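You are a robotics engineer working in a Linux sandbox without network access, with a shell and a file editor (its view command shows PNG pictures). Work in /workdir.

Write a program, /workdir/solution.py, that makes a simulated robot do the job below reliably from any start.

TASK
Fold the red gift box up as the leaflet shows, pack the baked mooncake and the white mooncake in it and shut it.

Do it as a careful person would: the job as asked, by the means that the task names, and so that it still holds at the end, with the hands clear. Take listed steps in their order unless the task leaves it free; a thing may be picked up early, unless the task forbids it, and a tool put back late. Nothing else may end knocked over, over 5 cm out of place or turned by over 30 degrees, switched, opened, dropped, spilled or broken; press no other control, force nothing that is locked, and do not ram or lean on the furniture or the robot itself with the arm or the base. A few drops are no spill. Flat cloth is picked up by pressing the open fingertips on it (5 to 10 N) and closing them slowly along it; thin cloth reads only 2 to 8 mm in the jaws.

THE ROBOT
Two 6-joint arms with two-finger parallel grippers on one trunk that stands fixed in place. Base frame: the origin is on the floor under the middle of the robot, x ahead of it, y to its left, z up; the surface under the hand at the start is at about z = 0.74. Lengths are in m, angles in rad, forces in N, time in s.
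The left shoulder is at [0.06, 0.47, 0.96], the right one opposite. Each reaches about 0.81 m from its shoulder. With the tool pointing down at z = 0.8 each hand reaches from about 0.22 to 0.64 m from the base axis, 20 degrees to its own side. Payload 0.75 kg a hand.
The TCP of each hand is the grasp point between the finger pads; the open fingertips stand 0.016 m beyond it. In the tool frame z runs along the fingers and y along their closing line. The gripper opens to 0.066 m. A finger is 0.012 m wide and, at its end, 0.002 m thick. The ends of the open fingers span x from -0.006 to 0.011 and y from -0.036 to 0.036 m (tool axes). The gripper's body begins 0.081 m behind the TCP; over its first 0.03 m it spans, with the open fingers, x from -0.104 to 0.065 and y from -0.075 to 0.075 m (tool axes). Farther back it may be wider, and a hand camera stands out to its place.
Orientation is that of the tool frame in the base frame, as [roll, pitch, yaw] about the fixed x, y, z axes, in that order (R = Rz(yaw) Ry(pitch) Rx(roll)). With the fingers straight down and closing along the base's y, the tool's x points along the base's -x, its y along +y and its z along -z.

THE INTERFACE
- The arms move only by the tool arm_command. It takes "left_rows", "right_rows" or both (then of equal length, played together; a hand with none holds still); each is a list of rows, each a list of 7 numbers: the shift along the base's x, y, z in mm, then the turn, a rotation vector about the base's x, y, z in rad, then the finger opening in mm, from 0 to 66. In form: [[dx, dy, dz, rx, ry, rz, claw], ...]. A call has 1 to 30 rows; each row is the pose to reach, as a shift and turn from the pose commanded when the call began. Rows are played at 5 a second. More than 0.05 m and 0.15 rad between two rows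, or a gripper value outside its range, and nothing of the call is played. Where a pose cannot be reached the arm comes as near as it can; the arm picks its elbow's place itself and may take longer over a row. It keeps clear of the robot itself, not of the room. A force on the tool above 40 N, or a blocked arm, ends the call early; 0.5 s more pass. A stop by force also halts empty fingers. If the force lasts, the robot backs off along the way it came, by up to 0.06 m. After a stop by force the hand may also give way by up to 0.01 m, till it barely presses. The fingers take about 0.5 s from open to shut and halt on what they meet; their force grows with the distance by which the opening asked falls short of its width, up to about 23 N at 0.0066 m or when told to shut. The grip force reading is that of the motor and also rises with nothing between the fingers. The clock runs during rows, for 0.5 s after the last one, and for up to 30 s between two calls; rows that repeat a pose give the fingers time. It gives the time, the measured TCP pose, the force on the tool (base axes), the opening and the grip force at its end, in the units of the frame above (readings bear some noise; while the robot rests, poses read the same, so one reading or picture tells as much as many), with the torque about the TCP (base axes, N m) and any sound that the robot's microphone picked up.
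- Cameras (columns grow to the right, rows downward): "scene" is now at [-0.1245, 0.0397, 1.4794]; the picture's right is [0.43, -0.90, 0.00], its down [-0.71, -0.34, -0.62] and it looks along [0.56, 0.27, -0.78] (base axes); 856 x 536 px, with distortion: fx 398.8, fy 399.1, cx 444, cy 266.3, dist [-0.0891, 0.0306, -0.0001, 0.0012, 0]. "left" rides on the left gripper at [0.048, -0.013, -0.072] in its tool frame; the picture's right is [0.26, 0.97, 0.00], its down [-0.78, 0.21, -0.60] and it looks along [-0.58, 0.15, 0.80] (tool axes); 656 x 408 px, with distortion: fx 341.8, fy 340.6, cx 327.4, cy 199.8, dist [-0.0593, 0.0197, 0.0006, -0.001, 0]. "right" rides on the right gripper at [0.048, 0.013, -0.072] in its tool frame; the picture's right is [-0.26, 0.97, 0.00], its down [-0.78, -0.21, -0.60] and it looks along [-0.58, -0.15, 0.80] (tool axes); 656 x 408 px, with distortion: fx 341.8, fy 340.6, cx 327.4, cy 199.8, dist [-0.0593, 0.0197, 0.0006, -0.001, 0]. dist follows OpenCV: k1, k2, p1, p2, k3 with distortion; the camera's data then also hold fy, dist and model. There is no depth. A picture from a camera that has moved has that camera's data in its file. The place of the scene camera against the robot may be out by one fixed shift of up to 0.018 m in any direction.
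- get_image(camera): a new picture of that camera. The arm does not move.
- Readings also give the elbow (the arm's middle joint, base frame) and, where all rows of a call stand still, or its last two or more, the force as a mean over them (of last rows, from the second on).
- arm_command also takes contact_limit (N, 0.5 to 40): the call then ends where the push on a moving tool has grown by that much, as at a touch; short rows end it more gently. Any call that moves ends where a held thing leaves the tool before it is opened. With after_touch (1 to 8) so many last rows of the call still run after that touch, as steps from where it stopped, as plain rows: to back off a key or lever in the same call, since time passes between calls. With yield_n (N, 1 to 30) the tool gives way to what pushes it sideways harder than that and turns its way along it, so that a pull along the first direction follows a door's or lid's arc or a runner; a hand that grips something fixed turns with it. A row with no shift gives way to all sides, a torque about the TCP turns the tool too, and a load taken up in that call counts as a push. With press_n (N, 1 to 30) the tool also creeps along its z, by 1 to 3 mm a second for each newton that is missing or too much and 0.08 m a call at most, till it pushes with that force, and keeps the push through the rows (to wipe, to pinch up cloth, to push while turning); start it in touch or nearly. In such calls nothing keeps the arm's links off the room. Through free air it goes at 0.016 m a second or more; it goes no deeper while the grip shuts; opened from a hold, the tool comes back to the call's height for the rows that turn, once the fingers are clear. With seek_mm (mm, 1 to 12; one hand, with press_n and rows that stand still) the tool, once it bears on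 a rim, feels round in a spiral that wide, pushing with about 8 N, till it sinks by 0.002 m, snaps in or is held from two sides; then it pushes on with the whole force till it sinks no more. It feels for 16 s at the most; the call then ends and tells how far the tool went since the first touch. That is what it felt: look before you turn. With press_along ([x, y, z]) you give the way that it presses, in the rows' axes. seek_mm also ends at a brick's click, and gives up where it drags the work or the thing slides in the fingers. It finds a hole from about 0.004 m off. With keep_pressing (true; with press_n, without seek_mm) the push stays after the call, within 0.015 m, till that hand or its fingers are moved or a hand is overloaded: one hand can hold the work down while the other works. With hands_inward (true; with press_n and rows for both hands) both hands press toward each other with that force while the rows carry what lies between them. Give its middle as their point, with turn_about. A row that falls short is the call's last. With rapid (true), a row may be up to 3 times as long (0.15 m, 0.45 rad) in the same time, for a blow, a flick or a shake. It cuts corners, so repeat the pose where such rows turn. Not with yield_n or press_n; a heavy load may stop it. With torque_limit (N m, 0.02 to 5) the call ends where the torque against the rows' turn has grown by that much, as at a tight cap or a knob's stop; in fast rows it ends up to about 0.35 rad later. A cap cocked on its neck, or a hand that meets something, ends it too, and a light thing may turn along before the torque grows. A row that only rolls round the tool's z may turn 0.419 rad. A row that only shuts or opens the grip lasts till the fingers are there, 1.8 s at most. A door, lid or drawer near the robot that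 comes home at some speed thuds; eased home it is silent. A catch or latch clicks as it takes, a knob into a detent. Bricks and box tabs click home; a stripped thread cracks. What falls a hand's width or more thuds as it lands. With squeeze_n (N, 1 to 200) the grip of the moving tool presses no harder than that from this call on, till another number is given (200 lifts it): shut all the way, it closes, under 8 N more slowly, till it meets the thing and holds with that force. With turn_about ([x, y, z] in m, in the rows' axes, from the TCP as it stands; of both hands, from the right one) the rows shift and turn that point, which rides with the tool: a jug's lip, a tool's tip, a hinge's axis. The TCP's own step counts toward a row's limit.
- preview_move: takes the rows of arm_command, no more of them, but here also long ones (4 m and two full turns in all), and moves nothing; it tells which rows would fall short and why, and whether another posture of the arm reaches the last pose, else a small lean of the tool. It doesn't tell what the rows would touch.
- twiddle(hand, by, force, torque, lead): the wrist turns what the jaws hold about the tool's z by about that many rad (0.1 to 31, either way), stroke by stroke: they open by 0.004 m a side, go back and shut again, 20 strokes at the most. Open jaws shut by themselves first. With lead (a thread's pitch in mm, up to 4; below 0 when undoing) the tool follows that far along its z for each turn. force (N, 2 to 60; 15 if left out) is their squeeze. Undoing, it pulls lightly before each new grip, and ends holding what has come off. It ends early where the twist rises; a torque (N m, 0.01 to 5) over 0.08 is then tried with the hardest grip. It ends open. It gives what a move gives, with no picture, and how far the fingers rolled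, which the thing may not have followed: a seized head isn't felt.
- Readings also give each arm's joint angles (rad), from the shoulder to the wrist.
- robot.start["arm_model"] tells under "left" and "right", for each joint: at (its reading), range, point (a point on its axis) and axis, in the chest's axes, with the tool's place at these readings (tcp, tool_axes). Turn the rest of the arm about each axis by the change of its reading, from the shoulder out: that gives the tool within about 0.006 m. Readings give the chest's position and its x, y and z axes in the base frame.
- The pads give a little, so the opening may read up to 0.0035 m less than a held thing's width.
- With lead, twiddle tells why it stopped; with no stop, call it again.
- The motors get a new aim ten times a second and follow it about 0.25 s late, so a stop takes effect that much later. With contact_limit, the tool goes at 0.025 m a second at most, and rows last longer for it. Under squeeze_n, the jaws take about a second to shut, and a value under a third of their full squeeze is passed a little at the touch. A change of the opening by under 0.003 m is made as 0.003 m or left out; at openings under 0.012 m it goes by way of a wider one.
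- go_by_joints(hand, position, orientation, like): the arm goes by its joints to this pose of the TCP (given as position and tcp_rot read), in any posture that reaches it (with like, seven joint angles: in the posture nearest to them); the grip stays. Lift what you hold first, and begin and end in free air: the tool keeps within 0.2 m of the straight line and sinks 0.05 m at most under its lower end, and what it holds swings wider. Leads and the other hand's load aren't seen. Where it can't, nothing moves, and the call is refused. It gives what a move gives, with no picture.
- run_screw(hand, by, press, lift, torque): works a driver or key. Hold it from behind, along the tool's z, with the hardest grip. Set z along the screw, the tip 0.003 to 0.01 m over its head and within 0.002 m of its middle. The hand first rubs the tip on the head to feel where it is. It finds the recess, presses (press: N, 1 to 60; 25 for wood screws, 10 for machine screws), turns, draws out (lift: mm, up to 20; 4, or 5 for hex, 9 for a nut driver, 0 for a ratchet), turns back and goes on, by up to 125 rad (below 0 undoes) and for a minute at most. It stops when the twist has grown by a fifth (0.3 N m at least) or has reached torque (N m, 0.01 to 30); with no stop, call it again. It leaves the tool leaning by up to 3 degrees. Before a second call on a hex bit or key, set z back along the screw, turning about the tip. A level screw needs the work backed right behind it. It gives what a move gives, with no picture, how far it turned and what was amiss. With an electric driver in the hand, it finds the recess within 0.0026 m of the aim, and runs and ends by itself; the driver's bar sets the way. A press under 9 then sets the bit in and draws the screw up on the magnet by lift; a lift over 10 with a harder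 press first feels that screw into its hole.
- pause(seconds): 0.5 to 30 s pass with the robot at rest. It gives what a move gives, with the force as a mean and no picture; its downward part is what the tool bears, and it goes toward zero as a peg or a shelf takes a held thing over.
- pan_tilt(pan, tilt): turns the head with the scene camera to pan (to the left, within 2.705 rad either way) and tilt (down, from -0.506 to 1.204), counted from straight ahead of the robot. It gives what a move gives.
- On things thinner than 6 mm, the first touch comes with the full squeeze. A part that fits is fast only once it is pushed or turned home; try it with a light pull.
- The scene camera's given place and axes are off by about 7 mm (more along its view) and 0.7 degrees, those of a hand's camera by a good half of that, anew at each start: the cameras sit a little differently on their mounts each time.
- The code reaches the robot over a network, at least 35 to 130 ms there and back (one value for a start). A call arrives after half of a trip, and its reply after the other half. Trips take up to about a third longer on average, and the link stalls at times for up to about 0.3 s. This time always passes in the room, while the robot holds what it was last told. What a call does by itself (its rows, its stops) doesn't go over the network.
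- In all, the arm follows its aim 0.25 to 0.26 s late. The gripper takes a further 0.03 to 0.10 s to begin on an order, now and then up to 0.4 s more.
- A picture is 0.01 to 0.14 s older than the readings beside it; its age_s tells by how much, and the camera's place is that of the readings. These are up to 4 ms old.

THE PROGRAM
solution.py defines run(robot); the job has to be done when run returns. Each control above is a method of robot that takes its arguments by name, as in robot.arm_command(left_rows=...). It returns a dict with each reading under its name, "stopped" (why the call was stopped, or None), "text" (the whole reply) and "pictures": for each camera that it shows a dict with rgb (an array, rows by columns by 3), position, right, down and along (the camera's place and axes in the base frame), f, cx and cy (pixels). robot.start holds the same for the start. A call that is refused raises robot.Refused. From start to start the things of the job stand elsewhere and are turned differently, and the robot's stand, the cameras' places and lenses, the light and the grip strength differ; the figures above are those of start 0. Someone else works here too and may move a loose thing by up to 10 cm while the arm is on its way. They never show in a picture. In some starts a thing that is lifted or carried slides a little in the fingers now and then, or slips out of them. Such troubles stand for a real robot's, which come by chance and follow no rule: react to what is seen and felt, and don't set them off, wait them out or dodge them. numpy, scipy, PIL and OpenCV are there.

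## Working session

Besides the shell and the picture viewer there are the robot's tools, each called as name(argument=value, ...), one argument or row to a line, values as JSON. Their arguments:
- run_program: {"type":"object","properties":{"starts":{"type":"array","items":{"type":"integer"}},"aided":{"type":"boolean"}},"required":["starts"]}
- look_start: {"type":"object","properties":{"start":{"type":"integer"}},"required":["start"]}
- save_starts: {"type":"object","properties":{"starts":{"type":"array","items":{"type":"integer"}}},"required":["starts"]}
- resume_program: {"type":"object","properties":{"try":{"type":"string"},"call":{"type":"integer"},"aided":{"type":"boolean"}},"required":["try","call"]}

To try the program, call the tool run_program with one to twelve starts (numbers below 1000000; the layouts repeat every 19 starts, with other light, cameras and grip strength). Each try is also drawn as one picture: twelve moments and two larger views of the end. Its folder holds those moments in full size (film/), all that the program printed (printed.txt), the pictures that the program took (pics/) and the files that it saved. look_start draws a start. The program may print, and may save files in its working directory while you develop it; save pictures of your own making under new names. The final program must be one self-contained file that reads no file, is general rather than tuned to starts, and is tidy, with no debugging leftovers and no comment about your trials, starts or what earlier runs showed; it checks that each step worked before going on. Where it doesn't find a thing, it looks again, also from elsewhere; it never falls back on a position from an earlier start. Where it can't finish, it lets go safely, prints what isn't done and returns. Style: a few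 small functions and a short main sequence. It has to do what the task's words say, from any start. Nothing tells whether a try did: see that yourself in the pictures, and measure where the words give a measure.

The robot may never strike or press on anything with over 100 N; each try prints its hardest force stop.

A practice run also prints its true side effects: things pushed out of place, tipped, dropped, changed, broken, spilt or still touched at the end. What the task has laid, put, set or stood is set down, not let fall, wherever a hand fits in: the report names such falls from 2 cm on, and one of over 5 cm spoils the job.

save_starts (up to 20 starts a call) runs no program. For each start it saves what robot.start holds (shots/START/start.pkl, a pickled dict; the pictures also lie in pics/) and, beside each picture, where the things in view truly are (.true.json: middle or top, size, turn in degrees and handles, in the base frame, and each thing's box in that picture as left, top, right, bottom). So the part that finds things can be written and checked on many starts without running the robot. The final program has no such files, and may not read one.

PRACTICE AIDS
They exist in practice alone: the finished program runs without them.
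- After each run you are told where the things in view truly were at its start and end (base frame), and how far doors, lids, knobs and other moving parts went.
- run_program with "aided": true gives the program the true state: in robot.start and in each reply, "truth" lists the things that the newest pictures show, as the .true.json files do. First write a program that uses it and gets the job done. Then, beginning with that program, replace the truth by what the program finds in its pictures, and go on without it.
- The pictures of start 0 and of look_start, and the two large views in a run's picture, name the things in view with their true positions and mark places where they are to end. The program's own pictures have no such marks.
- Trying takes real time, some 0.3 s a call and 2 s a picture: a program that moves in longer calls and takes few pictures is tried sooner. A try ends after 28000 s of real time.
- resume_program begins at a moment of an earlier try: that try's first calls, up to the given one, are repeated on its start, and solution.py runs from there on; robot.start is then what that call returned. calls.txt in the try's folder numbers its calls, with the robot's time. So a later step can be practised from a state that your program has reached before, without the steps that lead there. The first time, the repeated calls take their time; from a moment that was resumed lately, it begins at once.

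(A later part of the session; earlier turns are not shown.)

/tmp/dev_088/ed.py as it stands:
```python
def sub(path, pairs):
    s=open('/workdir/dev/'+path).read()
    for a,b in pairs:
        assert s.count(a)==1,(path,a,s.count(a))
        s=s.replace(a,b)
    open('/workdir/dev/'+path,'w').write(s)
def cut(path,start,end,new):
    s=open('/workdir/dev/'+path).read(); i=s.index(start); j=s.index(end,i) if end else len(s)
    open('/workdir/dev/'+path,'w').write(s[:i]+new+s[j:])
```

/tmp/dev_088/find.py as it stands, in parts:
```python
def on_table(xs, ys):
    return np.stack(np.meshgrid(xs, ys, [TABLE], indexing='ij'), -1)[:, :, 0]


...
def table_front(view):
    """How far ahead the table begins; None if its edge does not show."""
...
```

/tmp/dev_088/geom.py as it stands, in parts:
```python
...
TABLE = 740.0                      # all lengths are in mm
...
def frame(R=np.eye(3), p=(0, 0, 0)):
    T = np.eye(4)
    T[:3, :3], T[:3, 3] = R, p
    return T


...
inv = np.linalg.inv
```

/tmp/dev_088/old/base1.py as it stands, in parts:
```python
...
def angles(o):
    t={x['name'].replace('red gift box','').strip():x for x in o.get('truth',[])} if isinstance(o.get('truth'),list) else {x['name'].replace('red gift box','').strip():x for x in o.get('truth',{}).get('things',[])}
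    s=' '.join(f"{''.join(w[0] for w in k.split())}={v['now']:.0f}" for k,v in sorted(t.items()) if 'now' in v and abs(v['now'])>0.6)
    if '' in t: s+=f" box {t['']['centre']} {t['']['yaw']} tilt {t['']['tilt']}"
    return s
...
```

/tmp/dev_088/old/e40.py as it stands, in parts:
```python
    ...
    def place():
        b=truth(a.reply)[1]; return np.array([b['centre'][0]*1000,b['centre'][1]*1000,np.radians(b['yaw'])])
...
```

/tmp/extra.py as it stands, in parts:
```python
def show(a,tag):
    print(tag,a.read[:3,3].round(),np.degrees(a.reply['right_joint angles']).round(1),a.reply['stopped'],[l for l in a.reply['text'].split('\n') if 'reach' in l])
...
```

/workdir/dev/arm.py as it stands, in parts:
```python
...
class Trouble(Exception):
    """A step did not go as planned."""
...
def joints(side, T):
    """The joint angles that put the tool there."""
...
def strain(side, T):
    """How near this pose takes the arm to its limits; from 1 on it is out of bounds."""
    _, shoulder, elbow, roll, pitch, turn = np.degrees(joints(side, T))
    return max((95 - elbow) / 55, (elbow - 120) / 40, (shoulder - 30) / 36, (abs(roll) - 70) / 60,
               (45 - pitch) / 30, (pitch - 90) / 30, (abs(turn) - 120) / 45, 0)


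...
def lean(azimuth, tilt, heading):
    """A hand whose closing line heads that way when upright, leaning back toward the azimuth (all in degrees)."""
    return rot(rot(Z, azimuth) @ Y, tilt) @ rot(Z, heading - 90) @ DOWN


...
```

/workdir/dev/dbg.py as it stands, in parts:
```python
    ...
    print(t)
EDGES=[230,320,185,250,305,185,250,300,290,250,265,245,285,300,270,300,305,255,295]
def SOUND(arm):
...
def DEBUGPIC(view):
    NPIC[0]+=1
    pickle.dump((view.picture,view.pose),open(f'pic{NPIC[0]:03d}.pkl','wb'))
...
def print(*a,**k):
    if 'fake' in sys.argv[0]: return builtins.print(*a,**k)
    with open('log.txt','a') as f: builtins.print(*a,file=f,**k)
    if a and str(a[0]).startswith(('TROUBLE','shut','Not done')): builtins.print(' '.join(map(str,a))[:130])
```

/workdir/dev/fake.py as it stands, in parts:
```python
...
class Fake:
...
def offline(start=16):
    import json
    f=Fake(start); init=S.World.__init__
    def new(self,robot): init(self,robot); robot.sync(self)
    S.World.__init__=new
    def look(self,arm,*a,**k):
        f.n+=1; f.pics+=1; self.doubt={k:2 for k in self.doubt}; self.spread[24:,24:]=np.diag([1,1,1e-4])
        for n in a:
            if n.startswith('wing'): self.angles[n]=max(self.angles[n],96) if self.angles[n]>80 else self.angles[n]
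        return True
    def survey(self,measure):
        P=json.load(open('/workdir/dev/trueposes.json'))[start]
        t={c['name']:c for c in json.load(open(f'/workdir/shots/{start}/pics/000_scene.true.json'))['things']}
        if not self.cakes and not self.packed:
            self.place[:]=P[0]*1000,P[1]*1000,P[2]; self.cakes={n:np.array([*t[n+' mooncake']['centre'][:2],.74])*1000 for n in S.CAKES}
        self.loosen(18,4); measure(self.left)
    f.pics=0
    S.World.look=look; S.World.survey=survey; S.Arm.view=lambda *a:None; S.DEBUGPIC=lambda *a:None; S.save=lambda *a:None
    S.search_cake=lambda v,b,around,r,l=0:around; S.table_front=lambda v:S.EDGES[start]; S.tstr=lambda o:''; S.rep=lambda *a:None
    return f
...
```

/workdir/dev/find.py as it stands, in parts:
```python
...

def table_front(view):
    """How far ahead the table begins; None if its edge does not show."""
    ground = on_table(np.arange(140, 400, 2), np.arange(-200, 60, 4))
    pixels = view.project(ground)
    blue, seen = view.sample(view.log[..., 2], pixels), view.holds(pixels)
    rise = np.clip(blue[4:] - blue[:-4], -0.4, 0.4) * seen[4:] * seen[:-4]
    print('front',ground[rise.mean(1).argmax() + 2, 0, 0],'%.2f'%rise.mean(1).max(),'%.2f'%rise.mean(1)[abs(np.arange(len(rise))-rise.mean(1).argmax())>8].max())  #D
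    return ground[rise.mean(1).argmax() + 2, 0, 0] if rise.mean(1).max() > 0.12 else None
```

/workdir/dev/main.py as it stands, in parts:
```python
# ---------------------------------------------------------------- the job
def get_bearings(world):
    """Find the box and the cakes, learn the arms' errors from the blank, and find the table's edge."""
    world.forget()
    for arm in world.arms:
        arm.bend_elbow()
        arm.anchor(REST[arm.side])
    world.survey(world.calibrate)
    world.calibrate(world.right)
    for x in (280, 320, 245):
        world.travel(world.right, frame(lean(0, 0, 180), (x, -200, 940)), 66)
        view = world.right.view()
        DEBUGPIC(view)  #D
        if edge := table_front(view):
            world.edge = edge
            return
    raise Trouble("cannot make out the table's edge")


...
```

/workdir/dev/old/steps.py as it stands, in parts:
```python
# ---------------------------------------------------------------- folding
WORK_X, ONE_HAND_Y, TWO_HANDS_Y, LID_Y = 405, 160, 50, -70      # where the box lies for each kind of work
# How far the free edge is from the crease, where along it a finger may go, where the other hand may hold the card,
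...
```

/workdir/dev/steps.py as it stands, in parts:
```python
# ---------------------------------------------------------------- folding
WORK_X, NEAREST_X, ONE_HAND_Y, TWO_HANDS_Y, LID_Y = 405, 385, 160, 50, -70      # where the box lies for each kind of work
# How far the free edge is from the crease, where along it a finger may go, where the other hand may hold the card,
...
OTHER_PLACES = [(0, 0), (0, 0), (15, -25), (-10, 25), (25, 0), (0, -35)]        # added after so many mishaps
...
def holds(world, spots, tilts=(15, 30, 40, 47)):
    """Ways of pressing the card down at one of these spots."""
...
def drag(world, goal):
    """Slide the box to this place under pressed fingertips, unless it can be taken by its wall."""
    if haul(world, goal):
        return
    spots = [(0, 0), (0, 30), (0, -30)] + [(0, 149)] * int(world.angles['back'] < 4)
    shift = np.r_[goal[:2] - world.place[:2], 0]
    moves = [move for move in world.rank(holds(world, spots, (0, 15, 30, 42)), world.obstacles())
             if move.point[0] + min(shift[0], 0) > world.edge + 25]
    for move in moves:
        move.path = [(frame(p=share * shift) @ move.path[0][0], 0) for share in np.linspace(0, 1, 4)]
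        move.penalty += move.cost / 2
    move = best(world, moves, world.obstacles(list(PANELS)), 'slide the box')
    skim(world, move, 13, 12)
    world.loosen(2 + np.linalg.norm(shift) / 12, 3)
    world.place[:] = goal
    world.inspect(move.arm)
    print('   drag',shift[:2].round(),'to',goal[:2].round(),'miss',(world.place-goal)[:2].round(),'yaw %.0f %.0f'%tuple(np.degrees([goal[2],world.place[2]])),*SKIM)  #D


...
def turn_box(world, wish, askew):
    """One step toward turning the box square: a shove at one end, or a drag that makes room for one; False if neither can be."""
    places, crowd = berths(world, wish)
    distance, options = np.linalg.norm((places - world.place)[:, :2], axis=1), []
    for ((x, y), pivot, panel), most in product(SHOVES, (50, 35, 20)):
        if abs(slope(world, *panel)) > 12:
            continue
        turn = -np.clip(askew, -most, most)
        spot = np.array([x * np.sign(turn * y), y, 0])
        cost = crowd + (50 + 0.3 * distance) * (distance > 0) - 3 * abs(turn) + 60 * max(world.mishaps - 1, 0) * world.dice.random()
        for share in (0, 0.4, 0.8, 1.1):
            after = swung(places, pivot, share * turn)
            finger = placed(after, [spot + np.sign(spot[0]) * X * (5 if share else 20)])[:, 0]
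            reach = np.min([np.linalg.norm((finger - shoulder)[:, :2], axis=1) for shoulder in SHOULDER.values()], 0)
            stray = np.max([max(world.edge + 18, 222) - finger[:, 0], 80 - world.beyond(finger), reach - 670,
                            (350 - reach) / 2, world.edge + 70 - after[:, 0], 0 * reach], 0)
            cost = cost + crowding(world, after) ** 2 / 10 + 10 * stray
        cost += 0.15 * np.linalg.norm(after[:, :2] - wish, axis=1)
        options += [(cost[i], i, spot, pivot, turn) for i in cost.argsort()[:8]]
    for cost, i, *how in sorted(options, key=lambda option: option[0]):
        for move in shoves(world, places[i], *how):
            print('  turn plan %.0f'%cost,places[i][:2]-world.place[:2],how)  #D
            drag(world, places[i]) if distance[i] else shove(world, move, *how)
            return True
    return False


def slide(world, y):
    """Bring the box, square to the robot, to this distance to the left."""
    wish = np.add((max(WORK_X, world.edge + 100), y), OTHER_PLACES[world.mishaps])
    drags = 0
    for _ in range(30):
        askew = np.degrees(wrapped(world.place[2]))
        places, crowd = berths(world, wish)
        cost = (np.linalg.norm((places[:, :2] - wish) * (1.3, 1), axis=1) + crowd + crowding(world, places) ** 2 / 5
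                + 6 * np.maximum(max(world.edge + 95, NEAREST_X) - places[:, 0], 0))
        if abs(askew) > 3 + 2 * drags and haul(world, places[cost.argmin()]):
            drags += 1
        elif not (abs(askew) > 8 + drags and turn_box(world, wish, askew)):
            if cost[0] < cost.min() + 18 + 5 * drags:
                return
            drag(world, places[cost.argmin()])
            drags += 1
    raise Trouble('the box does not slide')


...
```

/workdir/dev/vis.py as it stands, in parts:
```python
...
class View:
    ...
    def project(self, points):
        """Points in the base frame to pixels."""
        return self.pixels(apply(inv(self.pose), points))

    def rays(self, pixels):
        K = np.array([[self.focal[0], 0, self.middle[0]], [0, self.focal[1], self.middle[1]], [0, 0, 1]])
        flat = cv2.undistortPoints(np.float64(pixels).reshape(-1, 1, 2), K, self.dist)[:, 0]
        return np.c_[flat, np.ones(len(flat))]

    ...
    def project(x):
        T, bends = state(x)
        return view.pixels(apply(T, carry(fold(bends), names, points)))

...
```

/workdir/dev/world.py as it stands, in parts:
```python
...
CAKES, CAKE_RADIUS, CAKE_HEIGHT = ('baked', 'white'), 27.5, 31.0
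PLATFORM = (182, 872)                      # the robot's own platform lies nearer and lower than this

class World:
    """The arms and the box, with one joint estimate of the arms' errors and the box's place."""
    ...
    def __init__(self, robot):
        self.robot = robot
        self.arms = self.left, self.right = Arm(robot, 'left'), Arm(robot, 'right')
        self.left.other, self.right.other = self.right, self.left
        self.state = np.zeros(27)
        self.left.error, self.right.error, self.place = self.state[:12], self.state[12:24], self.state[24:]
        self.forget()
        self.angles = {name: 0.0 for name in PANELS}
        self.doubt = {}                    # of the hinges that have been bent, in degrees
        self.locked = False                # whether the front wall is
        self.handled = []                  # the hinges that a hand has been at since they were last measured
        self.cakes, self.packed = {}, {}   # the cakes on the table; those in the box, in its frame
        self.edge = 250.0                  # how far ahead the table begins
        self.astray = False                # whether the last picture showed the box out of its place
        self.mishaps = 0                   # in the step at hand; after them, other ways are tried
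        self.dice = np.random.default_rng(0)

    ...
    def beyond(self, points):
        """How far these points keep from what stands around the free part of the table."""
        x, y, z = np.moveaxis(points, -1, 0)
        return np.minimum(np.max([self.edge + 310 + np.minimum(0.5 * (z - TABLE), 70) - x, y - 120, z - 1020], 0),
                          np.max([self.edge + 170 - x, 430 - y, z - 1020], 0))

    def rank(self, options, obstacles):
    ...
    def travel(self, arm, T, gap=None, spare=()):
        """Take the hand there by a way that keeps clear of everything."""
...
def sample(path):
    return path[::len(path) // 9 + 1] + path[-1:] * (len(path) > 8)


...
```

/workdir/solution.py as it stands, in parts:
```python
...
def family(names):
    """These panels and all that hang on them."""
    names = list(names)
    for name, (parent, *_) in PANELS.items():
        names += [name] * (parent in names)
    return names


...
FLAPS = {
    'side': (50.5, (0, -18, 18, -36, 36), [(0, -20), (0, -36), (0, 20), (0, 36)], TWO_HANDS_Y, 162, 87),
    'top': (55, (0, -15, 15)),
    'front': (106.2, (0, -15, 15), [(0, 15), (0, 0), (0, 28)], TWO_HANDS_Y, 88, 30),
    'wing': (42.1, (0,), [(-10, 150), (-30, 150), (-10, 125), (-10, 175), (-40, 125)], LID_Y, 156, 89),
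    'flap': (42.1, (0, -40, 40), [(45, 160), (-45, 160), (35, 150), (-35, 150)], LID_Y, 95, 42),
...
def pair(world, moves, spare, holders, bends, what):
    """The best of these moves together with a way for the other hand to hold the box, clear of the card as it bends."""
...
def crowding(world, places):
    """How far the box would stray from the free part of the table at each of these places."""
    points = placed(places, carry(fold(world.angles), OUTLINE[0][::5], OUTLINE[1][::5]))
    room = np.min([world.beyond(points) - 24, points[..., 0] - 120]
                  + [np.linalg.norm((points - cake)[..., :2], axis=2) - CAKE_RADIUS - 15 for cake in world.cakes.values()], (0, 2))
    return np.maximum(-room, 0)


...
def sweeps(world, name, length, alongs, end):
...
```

```bash
cd /workdir; cat dev/mk.sh dev/ff.sh dev/final.sh; python3 - <<'E'
import sys; sys.argv=['fake']; sys.path.insert(0,'dev')
import fake,solution as S,numpy as np
f=fake.Fake(0); w=S.World(f); a=w.right
for h in (180,0,20,40,60,90,120):
  for p in ((285,-230,940),(385,-230,940),(385,-330,940)):
    T=S.frame(S.lean(0,0,h),p); C=T@S.inv(a.mount)
    d=a.lens.rays(np.array([[328,100],[40,30],[610,30],[328,380]]))@C[:3,:3].T
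    g=C[:3,3]+d*((740-C[2,3])/d[:,2:])
    print(h,p,'%.2f'%S.strain('right',T),np.degrees(S.joints('right',T))[5].round(),g[:,:2].round().tolist())
E
```

```text
#!/bin/bash
# mk.sh ['python line'] : the dev build, with that line appended
cd /workdir/dev; (cat geom.py box.py vis.py find.py arm.py world.py steps.py cakes.py main.py show.py dbg.py; echo "$1") > ../solution.py
#!/bin/bash
# offline runs, condensed
cd /tmp; for s in "$@"; do timeout 500 python3 -u /workdir/dev/fake.py $s > f$s.txt 2>&1 & done; wait; for s in "$@"; do echo "## $s"; grep -h "TROUBLE\|sim \|Error\|Not done\|plan  \|plan cake\|drag\|haul\|shove \[\|== " f$s.txt | grep -v "slide the\|plan shove" | sed 's/miss.*//; s/ cam [-0-9]*//g; s/ tilt [-0-9]* az [-0-9]*//g;s/ cost//g; s/lag.*\] \[/[/; s/ [a-z_]* [a-z+-]* *t=.*//; s/ [a-z_]* t=.*//; s/drag \[[^]]*\]/d/; s/shove \[[^]]*\]/s/; s/  */ /g' | awk '!/plan/ || /0\.[89]/' | cut -c1-100 | tr '\n' ';' ; echo; done
#!/bin/bash
# the final build: no debugging lines
cd /workdir/dev; cat head.txt geom.py box.py vis.py find.py arm.py world.py steps.py cakes.py main.py | grep -v '#D$' > ../solution.py
180 (285, -230, 940) 0.00 -43.0 [[296.0, -181.0], [489.0, -291.0], [77.0, -182.0], [419.0, 282.0]]
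180 (385, -230, 940) 0.00 -54.0 [[396.0, -181.0], [589.0, -291.0], [177.0, -182.0], [519.0, 282.0]]
180 (385, -330, 940) 0.00 -67.0 [[396.0, -281.0], [589.0, -391.0], [177.0, -282.0], [519.0, 182.0]]
0 (285, -230, 940) 0.37 137.0 [[274.0, -279.0], [81.0, -169.0], [493.0, -278.0], [151.0, -742.0]]
0 (385, -230, 940) 0.14 126.0 [[374.0, -279.0], [181.0, -169.0], [593.0, -278.0], [251.0, -742.0]]
0 (385, -330, 940) 0.00 113.0 [[374.0, -379.0], [181.0, -269.0], [593.0, -378.0], [251.0, -842.0]]
20 (285, -230, 940) 0.00 117.0 [[291.0, -279.0], [72.0, -243.0], [496.0, -204.0], [335.0, -757.0]]
20 (385, -230, 940) 0.00 106.0 [[391.0, -279.0], [172.0, -243.0], [596.0, -204.0], [435.0, -757.0]]
20 (385, -330, 940) 0.00 93.0 [[391.0, -379.0], [172.0, -343.0], [596.0, -304.0], [435.0, -857.0]]
40 (285, -230, 940) 0.00 97.0 [[308.0, -274.0], [89.0, -315.0], [475.0, -133.0], [512.0, -708.0]]
40 (385, -230, 940) 0.00 86.0 [[408.0, -274.0], [189.0, -315.0], [575.0, -133.0], [612.0, -708.0]]
40 (385, -330, 940) 0.00 73.0 [[408.0, -374.0], [189.0, -415.0], [575.0, -233.0], [612.0, -808.0]]
60 (285, -230, 940) 0.00 77.0 [[321.0, -264.0], [130.0, -376.0], [430.0, -74.0], [662.0, -602.0]]
60 (385, -230, 940) 0.00 66.0 [[421.0, -264.0], [230.0, -376.0], [530.0, -74.0], [762.0, -602.0]]
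60 (385, -330, 940) 0.00 53.0 [[421.0, -364.0], [230.0, -476.0], [530.0, -174.0], [762.0, -702.0]]
90 (285, -230, 940) 0.00 47.0 [[334.0, -241.0], [224.0, -434.0], [333.0, -22.0], [797.0, -364.0]]
90 (385, -230, 940) 0.00 36.0 [[434.0, -241.0], [324.0, -434.0], [433.0, -22.0], [897.0, -364.0]]
90 (385, -330, 940) 0.00 23.0 [[434.0, -341.0], [324.0, -534.0], [433.0, -122.0], [897.0, -464.0]]
120 (285, -230, 940) 0.00 17.0 [[333.0, -215.0], [334.0, -437.0], [223.0, -26.0], [796.0, -89.0]]
120 (385, -230, 940) 0.00 6.0 [[433.0, -215.0], [434.0, -437.0], [323.0, -26.0], [896.0, -89.0]]
120 (385, -330, 940) 0.00 -7.0 [[433.0, -315.0], [434.0, -537.0], [323.0, -126.0], [896.0, -189.0]]
```

```bash
cd /workdir/dev; python3 - <<'E'
from ed import *
cut('find.py','def table_front(view):',None,'') if 0 else None
s=open('find.py').read()
i=s.index('def table_front(view):')
s=s[:i]+'''def table_edge(view, ground):
    """A point of the table's edge, on a grid whose first axis leads from the floor onto the table; None if it does not show."""
    pixels = view.project(ground)
    blue, seen = view.sample(view.log[..., 2], pixels), view.holds(pixels)
    rise = (np.clip(blue[4:] - blue[:-4], -0.4, 0.4) * seen[4:] * seen[:-4]).mean(1)
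    print('edge',ground[rise.argmax() + 2, 0],'%.2f'%rise.max(),'%.2f'%rise[abs(np.arange(len(rise))-rise.argmax())>8].max())  #D
    return ground[rise.argmax() + 2, 0] if rise.max() > 0.12 else None
'''
open('find.py','w').write(s)
sub('main.py',[('''def get_bearings(world):
    """Find the box and the cakes, learn the arms' errors from the blank, and find the table's edge."""''','''def find_edge(world, heading, spots, ground):
    """Look for an edge of the table with the right hand, from over one of these spots."""
    for spot in spots:
        world.travel(world.right, frame(lean(0, 0, heading), (*spot, TABLE + 200)), 66)
        view = world.right.view()
        DEBUGPIC(view)  #D
        if (point := table_edge(view, ground)) is not None:
            return point
    raise Trouble("cannot make out the table's edge")


def get_bearings(world):
    """Find the box and the cakes, learn the arms' errors from the blank, and find the table's near right corner."""'''),
('''    for x in (280, 320, 245):
        world.travel(world.right, frame(lean(0, 0, 180), (x, -200, 940)), 66)
        view = world.right.view()
        DEBUGPIC(view)  #D
        if edge := table_front(view):
            world.edge = edge
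            return
    raise Trouble("cannot make out the table's edge")
''','''    world.edge, _, _ = find_edge(world, 180, product((280, 320, 245), [-200]), on_table(np.arange(140, 400, 2), np.arange(-200, 60, 4)))
    _, right, _ = find_edge(world, 10, product([world.edge + 90], (-210, -290, -150)),
                            on_table(world.edge + np.arange(30, 130, 3), np.arange(-560, -170, 2)).swapaxes(0, 1))
    world.alley = right + np.array(ALLEY)
''')])
sub('world.py',[('''PLATFORM = (182, 872) ''','''BOARDS, ALLEY = 300, (430, 770)            # two leaflets stand this far back on the table, and leave this span of it free
PLATFORM = (182, 872) '''),
('''        self.edge = 250.0                  # how far ahead the table begins
''','''        self.edge = 190.0                  # how far ahead the table begins; till it is measured, little room is assumed
        self.alley = 190, 310              # from where to where the gap between the leaflets reaches
'''),
('''        x, y, z = np.moveaxis(points, -1, 0)
        return np.minimum(np.max([self.edge + 310 + np.minimum(0.5 * (z - TABLE), 70) - x, y - 120, z - 1020], 0),
                          np.max([self.edge + 170 - x, 430 - y, z - 1020], 0))
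''','''        x, y, z = np.moveaxis(points - (self.edge + BOARDS, 0, TABLE), -1, 0)
        right, left = self.alley
        foot, struts = (-x, y - right, z - 4), (0.34 * z - x, y - right + 75, z - 205)
        board, leaflet = (0.87 * (193 - 0.55 * z - x), y - right, z - 270), (0.87 * (0.55 * z - x), left - y, z - 270)
        return np.min([np.max(faces, 0) for faces in (foot, struts, board, leaflet, (250 - x, z - 200))], 0)
''')])
sub('fake.py',[("S.table_front=lambda v:S.EDGES[start]","S.table_edge=lambda v,g:(S.EDGES[start],S.RIGHTS[start],0)")])
sub('dbg.py',[("EDGES=[230,320,185,250,305,185,250,300,290,250,265,245,285,300,270,300,305,255,295]","EDGES=[195,295,195,245,295,195,245,295,295,245,245,245,295,295,245,295,295,245,295]\nRIGHTS=[-350,-300,-350,-400,-250,-300,-300,-250,-250,-300,-400,-400,-250,-250,-350,-450,-450,-400,-250]")])
E
./mk.sh; nproc; time ./ff.sh 0 2 5 15
```

```text
2
## 0
== 0;== 1; d to [396. 232.] ; s -20 to [383. 247.] ; d to [432. 232.] ; s -20 to [425. 250.] ; d to [531. 232.] ; s -20 to [531. 252.] ; d to [378. 260.] ; s -20 to [364. 220.] ; d to [360. 316.] ; s -50 to [277. 256.] ; d to [297. 288.] ; s -11 to [273. 286.] ; d to [396. 204.] ;== 2;== 3; d to [380. 148.] ;== 4; d to [387. 202.] ; plan | r 0.89 | l 0.17;== 5; plan | l 0.22 | r 0.80;== 6; d to [387. 50.] ;== 7;== 8; d to [355. 50.] ;== 9; d to [387. 50.] ; plan | r 0.41 | l 0.83;== 10; plan | r 0.83 | l 0.68;== 11; haul l 0.38 grip 8.6 to [405. 160.] ;== 12;== 13;== 14; haul l 0.77 grip 8.6 to [387. -14.] ; plan | l 0.40 | r 0.80;== 15; haul r 0.18 grip 8.6 to [387. -70.] ; haul r 0.01 grip 8.6 to [371. -70.] ;== 16; haul r 0.01 grip 8.6 to [387. -70.] ;== 17;== 18;== 19; plan cake (np.float64(140.0), 0) | r 0.81;== 20;sim 1236.599999999998 calls 656 pics 123 cpu 244.07923078536987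;
## 2
== 0;== 1; s -50 to [282. 277.] ; d to [387. 190.] ;== 2;== 3; d to [355. 134.] ;== 4; d to [387. 188.] ; d to [371. 132.] ;== 5; d to [387. 190.] ; plan | l 0.31 | r 0.84;== 6; d to [387. 50.] ;== 7;== 8; d to [371. 50.] ;== 9; d to [387. 50.] ;== 10; plan | r 0.62 | l 0.80;== 11; haul l 0.45 grip 8.6 to [405. 160.] ;== 12;== 13;== 14; haul l 0.77 grip 8.6 to [387. -14.] ; plan | l 0.40 | r 0.80;== 15; haul r 0.18 grip 8.6 to [387. -70.] ; haul r 0.01 grip 8.6 to [371. -70.] ;== 16; haul r 0.01 grip 8.6 to [387. -70.] ;== 17;== 18;== 19; plan cake (np.float64(140.0), 0) | r 0.81;== 20;sim 1120.5999999999985 calls 589 pics 104 cpu 208.4403522014618;
## 5
== 0;== 1; d to [288. 302.] ; s 20 to [285. 322.] ; d to [297. 274.] ; s 20 to [288. 291.] ; d to [315. 176.] ; s 35 to [287. 195.] ; d to [333. 106.] ; s 17 to [316. 108.] ; d to [387. 260.] ;== 2;== 3;TROUBLE crease ('side+',) no room to fold the side+ | ;TROUBLE crease ('side+',) no room to fold the side+ | ;TROUBLE crease ('side+',) no room to fold the side+ | ;TROUBLE crease ('side+',) no room to fold the side+ | ;TROUBLE crease ('side+',) no room to fold the side+ | ;TROUBLE crease ('side+',) no room to fold the side+ | ;Not done (no room to fold the side+): crease side+, crease side-, fold_ear fear+, fold_ear bear+, fo;sim 358.26000000000033 calls 216 pics 46 cpu 369.8972330093384;
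## 15
== 0;== 1; d to [396. 134.] ; s 20 to [387. 152.] ; d to [414. 78.] ; s 50 to [372. 101.] ; d to [405. 50.] ;== 2; d to [405. 160.] ;== 3; d to [405. 50.] ; plan | l 0.87 | r 0.53;== 4; d to [405. 160.] ; d to [405. 50.] ;== 5;== 6;== 7;== 8; d to [421. 50.] ; plan | l 0.14 | r 0.88;== 9; d to [405. 50.] ;== 10;== 11; haul l 0.38 grip 8.6 to [405. 160.] ;== 12;== 13;== 14; d to [405. -70.] ;== 15;== 16;== 17;== 18;== 19; plan cake (np.float64(140.0), 0) | r 0.81;== 20;sim 1096.5999999999995 calls 569 pics 106 cpu 185.1441342830658;
real	6m11.669s
user	9m40.987s
sys	0m28.847s
```

```bash
cd /workdir/dev; cat > land.py <<'E'
import sys; K=int(sys.argv[1]); what=sys.argv[2]; sys.argv=['fake']
import fake,solution as S,numpy as np
from solution import *
f=fake.offline(K); w=S.World(f); w.edge=S.EDGES[K]; w.alley=S.RIGHTS[K]+np.array(S.ALLEY)
w.cakes={'baked':np.array([335,-180,740.]),'white':np.array([430,-180,740.])}
name=what
done={'side+':86,'side-':86,'fear+':92,'fear-':92,'bear+':92,'bear-':92,'front':89.5,'top':85,'inner':94,'wing-':14,'flap':14}
if name=='side+': xs,ys=(325,340,355,387),(-10,20,50,80,110,140,190)
else: xs,ys=(340,355,370,387,402),(-70,-42,-14,14,42); w.angles.update(done)
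w.angles[name]=14
length,alongs,spots,y,end,_=FLAPS[name.strip('+-')]
print(K,name,'  ',ys)
for x in xs:
    row=[]
    for y in ys:
        w.place[:]=x,y,0
        try:
            m,h=pair(w,sweeps(w,name,length,alongs,end),family([name]),holds(w,spots),[{name:end*i/5} for i in (2,3,4,5)],'')
            s='%s%.2f/%.2f'%(m.arm.side[0],m.cost,h.cost)
        except Trouble: s='    --    '
        row.append(s+' c%2d'%crowding(w,w.place[None])[0])
    print(x,' | '.join(row))
E
(python3 land.py 5 side+; python3 land.py 5 wing+) > /tmp/a.txt & (python3 land.py 0 side+; python3 land.py 0 wing+) > /tmp/b.txt; wait; cat /tmp/a.txt /tmp/b.txt
```

```text
5 side+    (-10, 20, 50, 80, 110, 140, 190)
325 r0.52/0.31 c30 | l0.48/0.36 c 0 | l0.42/0.40 c 0 | l0.34/0.49 c 0 | l0.31/0.67 c 0 | l0.23/0.64 c 0 | l0.17/0.81 c 0
340 l0.99/0.23 c30 | l0.55/0.32 c 0 | l0.47/0.60 c 0 | l0.40/0.45 c 0 | l0.36/0.53 c 0 | l0.34/0.59 c 0 | l0.22/0.85 c 0
355     --     c30 | l0.89/0.41 c14 | l0.74/0.56 c14 | l0.79/0.47 c14 | l0.54/0.60 c14 | l0.36/0.61 c14 | l0.28/0.90 c12
387     --     c41 |     --     c41 |     --     c41 |     --     c41 | l0.46/0.63 c40 | l0.43/0.69 c33 |     --     c20
5 wing+    (-70, -42, -14, 14, 42)
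340 l0.32/0.51 c 0 | l0.29/0.60 c 0 | l0.22/0.73 c 0 | l0.21/0.85 c 0 | l0.15/0.96 c 0
355 l0.37/0.54 c 1 | l0.35/0.63 c 1 | l0.33/0.73 c 1 | l0.26/0.89 c 0 |     --     c 0
370 l0.91/0.52 c16 | l0.93/0.65 c16 | l0.39/0.76 c13 | l0.32/0.93 c 2 |     --     c 0
387     --     c18 |     --     c18 | l0.40/0.81 c18 | l0.39/0.89 c14 |     --     c 0
402     --     c26 |     --     c21 | l0.46/0.86 c21 | l0.46/0.95 c18 |     --     c13
0 side+    (-10, 20, 50, 80, 110, 140, 190)
325 r0.52/0.31 c30 | l0.48/0.36 c 0 | l0.42/0.40 c 0 | l0.34/0.49 c 0 | l0.31/0.67 c 0 | l0.23/0.64 c 0 | l0.17/0.81 c 0
340 l0.63/0.47 c30 | l0.58/0.32 c 0 | l0.47/0.60 c 0 | l0.40/0.45 c 0 | l0.36/0.53 c 0 | l0.34/0.59 c 0 | l0.22/0.85 c 0
355 l0.75/0.41 c30 | l0.85/0.41 c14 | l0.74/0.56 c14 | l0.45/0.49 c14 | l0.43/0.61 c14 | l0.39/0.62 c12 | l0.28/0.90 c 5
387     --     c41 |     --     c41 | l0.92/0.46 c40 | l0.72/0.66 c38 | l0.50/0.63 c21 | l0.54/0.70 c20 |     --     c20
0 wing+    (-70, -42, -14, 14, 42)
340 l0.32/0.51 c 0 | l0.29/0.60 c 0 | l0.22/0.73 c 0 | l0.21/0.85 c 0 | l0.15/0.96 c 0
355 l0.37/0.54 c 1 | l0.35/0.63 c 0 | l0.33/0.73 c 0 | l0.26/0.89 c 0 |     --     c 0
370 l0.43/0.52 c13 | l0.41/0.67 c 7 | l0.39/0.76 c 0 | l0.32/0.93 c 0 |     --     c 0
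387 l0.50/0.61 c18 | l0.43/0.70 c14 | l0.40/0.81 c 3 | l0.39/0.89 c 0 |     --     c 0
402 l0.56/0.61 c21 | l0.49/0.74 c21 | l0.46/0.86 c13 | l0.46/0.95 c13 |     --     c13
```

```bash
cd /workdir/dev; python3 - <<'E'
from ed import *
sub('steps.py',[("WORK_X, NEAREST_X, ONE_HAND_Y, TWO_HANDS_Y, LID_Y = 405, 385, 160, 50, -70      #","WORK_X, ONE_HAND_Y, TWO_HANDS_Y, LID_Y = 405, 160, 50, -70      #"),
('''    """Bring the box, square to the robot, to this distance to the left."""
    wish = np.add((max(WORK_X, world.edge + 100), y), OTHER_PLACES[world.mishaps])
''','''    """Bring the box, square to the robot, to this distance to the left, and as far ahead as is free."""
    row = np.linspace((max(WORK_X, world.edge + 100), y, 0), (world.edge + 100, y, 0), 30)
    wish = row[(crowding(world, row) - row[:, 0] / 5).argmin(), :2] + OTHER_PLACES[world.mishaps]
'''),
("max(world.edge + 95, NEAREST_X) - places[:, 0]","max(world.edge + 95, wish[0] - 20) - places[:, 0]"),
("    spots = [(0, 0), (0, 30), (0, -30)] +","    spots = [(0, 30), (0, 0), (0, -30)] +"),
("        move.penalty += move.cost / 2\n","        move.penalty = 2 * move.penalty + move.cost / 2\n"),
("cost = crowd + (50 + 0.3 * distance) * (distance > 0) - 3 * abs(turn) +","cost = crowd + np.interp(distance, (0, 1, 12, 14, 350), (0, 1000, 1000, 55, 155)) - 3 * abs(turn)\n        cost +="),
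])
E
grep -n -A3 "cost = crowd" steps.py; ./mk.sh; cat > f1.sh <<'E'
#!/bin/bash
# offline: lay_out only
cd /tmp; printf "%s\n" "$@" | xargs -P2 -I{} sh -c 'timeout 500 python3 -u /workdir/dev/fake.py {} 1 > f{}.txt 2>&1'; for s in "$@"; do echo -n "## $s"; grep -h "TROUBLE\|sim \|Error\|Not done\|drag\|haul\|shove \[" f$s.txt | sed 's/miss.*yaw/y/; s/ [lr] touch.*//; s/drag \[[^]]*\]/d/; s/shove \[ *-*\([0-9]*\)[^]]*\]/s\1/; s/  */ /g; s/ y \([-0-9]*\) .*/ \1/; s/\.//g; s/calls.*cpu \(...\).*/\1/' | cut -c1-60 | tr '\n' ';' ; echo; done
E
chmod +x f1.sh; time ./f1.sh 0 1 2 3 4 5 6 7 8 9 10 11 12 13 14 15 16 17 18
```

```text
192:        cost = crowd + np.interp(distance, (0, 1, 12, 14, 350), (0, 1000, 1000, 55, 155)) - 3 * abs(turn)
193-        cost += 60 * max(world.mishaps - 1, 0) * world.dice.random()
194-        for share in (0, 0.4, 0.8, 1.1):
195-            after = swung(places, pivot, share * turn)
## 0 d to [400 232] 141; s66 -20 to [387 247] 121; d to [337 274] 121; s77 -50 to [348 172] 71; d to [364 232] 71; s77 -20 to [343 195] 51; d to [373 274] 51; s77 -50 to [281 229] 1; d to [337 50] 1;sim 29572999999999996 462;
## 1 d to [540 316] -101; s77 20 to [539 274] -81; d to [405 274] -81; s66 20 to [399 293] -61; d to [414 190] -61; s66 50 to [375 218] -11; s66 11 to [364 220] 0; d to [405 50] 0;sim 27132999999999987 428;
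## 2 s77 -50 to [282 277] 6; d to [337 50] 6;sim 2115300000000001 129;
## 3 d to [505 218] -102; s77 20 to [504 176] -82; d to [352 176] -82; s66 20 to [346 195] -62; d to [370 92] -62; s66 50 to [332 121] -12; d to [343 92] -12; s66 12 to [332 93] 0; d to [388 50] 0;sim 2987299999999999 505;
## 4 d to [396 302] -77; s66 20 to [388 320] -57; d to [414 218] -57; s66 50 to [373 243] -7; d to [405 50] -7;sim 2319300000000001 298;
## 5 d to [292 302] -92; s66 20 to [289 322] -72; d to [301 274] -72; s66 20 to [291 291] -52; d to [319 176] -52; s66 35 to [290 195] -17; d to [319 78] -17; s66 17 to [302 80] 0; d to [337 50] 0;sim 2657300000000001 408;
## 6 s77 -20 to [380 222] 58; d to [415 372] 58; s77 -50 to [330 316] 8; s77 -8 to [312 315] 0; d to [388 50] 0;sim 22393000000000006 219;
## 7 d to [558 372] -106; s77 20 to [554 330] -86; d to [387 330] -86; s66 20 to [382 349] -66; d to [414 246] -66; s66 50 to [377 277] -16; d to [387 246] -16; s66 16 to [372 248] 0; d to [405 50] 0;sim 29633 403;
## 8 s66 20 to [415 306] -42; d to [414 260] -42; s66 42 to [376 275] 0; d to [405 50] 0;sim 21173000000000005 223;
## 9 d to [388 274] 85; s77 -20 to [378 233] 65; d to [406 358] 65; s77 -50 to [328 292] 15; d to [352 330] 15; s77 -15 to [321 326] -0; d to [388 50] -0;sim 26653000000000003 381;
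## 10 d to [325 204] -90; s66 20 to [322 224] -70; d to [334 176] -70; s66 20 to [325 193] -50; d to [370 78] -50; s66 50 to [327 99] -0; d to [388 50] -0;sim 26113000000000005 334;
## 11 d to [478 190] 144; s66 -35 to [458 218] 109; d to [352 246] 109; s77 -50 to [341 144] 59; d to [415 274] 59; s77 -50 to [330 217] 9; s77 -9 to [312 216] -0; d to [388 50] -0;sim 26033000000000004 376;
## 12 d to [414 232] -61; s66 50 to [375 260] -11; s66 11 to [364 261] 0; d to [405 50] 0;sim 20733000000000007 177;
## 13 d to [414 358] 71; s77 -35 to [371 300] 36; d to [450 372] 36; s77 -35 to [381 349] 1; d to [405 64] 1;sim 21593000000000004 261;
## 14 d to [343 232] -85; s66 20 to [338 251] -65; d to [361 148] -65; s66 50 to [324 179] -15; d to [352 148] -15; s66 15 to [338 150] -0; d to [388 50] -0;sim 26133 531;
## 15 d to [396 134] -74; s66 20 to [387 152] -54; d to [414 78] -54; s66 50 to [372 101] -4; d to [405 50] -4;sim 21593000000000004 337;
## 16 d to [405 36] -12; s66 12 to [393 37] 0; d to [405 50] 0;sim 17973000000000005 134;
## 17 d to [451 190] 156; s66 -35 to [426 213] 121; d to [361 218] 121; s77 -50 to [372 116] 71; d to [370 204] 71; s77 -35 to [327 146] 36; d to [397 232] 36; s77 -36 to [327 209] 0; d to [388 50] 0;sim 26913 544;
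## 18 d to [423 302] -74; s66 20 to [414 320] -54; d to [414 274] -54; s66 50 to [372 297] -4; d to [405 50] -4;sim 2237300000000001 235;
real	5m37.517s
user	9m30.464s
sys	1m11.569s
```

```bash
cd /workdir/dev; time ./ff.sh 0 5
```

```text
## 0
== 0;== 1; d to [400. 232.] ; s -20 to [387. 247.] ; d to [337. 274.] ; s -50 to [348. 172.] ; d to [364. 232.] ; s -20 to [343. 195.] ; d to [373. 274.] ; s -50 to [281. 229.] ; d to [337. 50.] ;== 2; d to [341. 160.] ;== 3; d to [341. 50.] ;== 4; d to [359. 160.] ; d to [375. 160.] ; d to [359. 50.] ; d to [375. 50.] ;== 5; d to [359. 50.] ;== 6; d to [386. 50.] ;== 7;== 8; d to [370. 50.] ;== 9; d to [386. 50.] ; plan | r 0.42 | l 0.83;== 10;== 11; haul l 0.39 grip 8.6 to [405. 160.] ;== 12;== 13;== 14; d to [352. -70.] ;== 15; haul r 0.04 grip 8.6 to [386. -70.] ; haul r 0.01 grip 8.6 to [370. -70.] ;== 16; haul r 0.01 grip 8.6 to [386. -70.] ;== 17;== 18;== 19; plan cake (np.float64(140.0), 0) | r 0.81;== 20;sim 1240.7999999999977 calls 665 pics 127 cpu 122.96796751022339;
## 5
== 0;== 1; d to [292. 302.] ; s 20 to [289. 322.] ; d to [301. 274.] ; s 20 to [291. 291.] ; d to [319. 176.] ; s 35 to [290. 195.] ; d to [319. 78.] ; s 17 to [302. 80.] ; d to [337. 50.] ;== 2; d to [337. 160.] ;== 3; d to [341. 50.] ;== 4; d to [359. 160.] ; d to [375. 160.] ; d to [359. 50.] ; d to [375. 50.] ;== 5; d to [359. 50.] ;== 6;== 7; d to [386. 50.] ; plan | r 0.43 | l 0.80;== 8; d to [354. 50.] ;== 9; d to [386. 50.] ; plan | r 0.41 | l 0.83;== 10; plan | r 0.82 | l 0.69;== 11; haul l 0.38 grip 8.6 to [386. 160.] ;== 12;== 13;== 14; d to [352. -70.] ;== 15; haul r 0.04 grip 8.6 to [386. -70.] ; haul r 0.01 grip 8.6 to [370. -70.] ;== 16; haul r 0.01 grip 8.6 to [386. -70.] ;== 17;== 18;== 19; plan cake (np.float64(140.0), 0) | r 0.81;==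 20;sim 1203.5999999999985 calls 654 pics 126 cpu 120.54368686676025;
real	2m3.629s
user	3m44.532s
sys	0m17.351s
```

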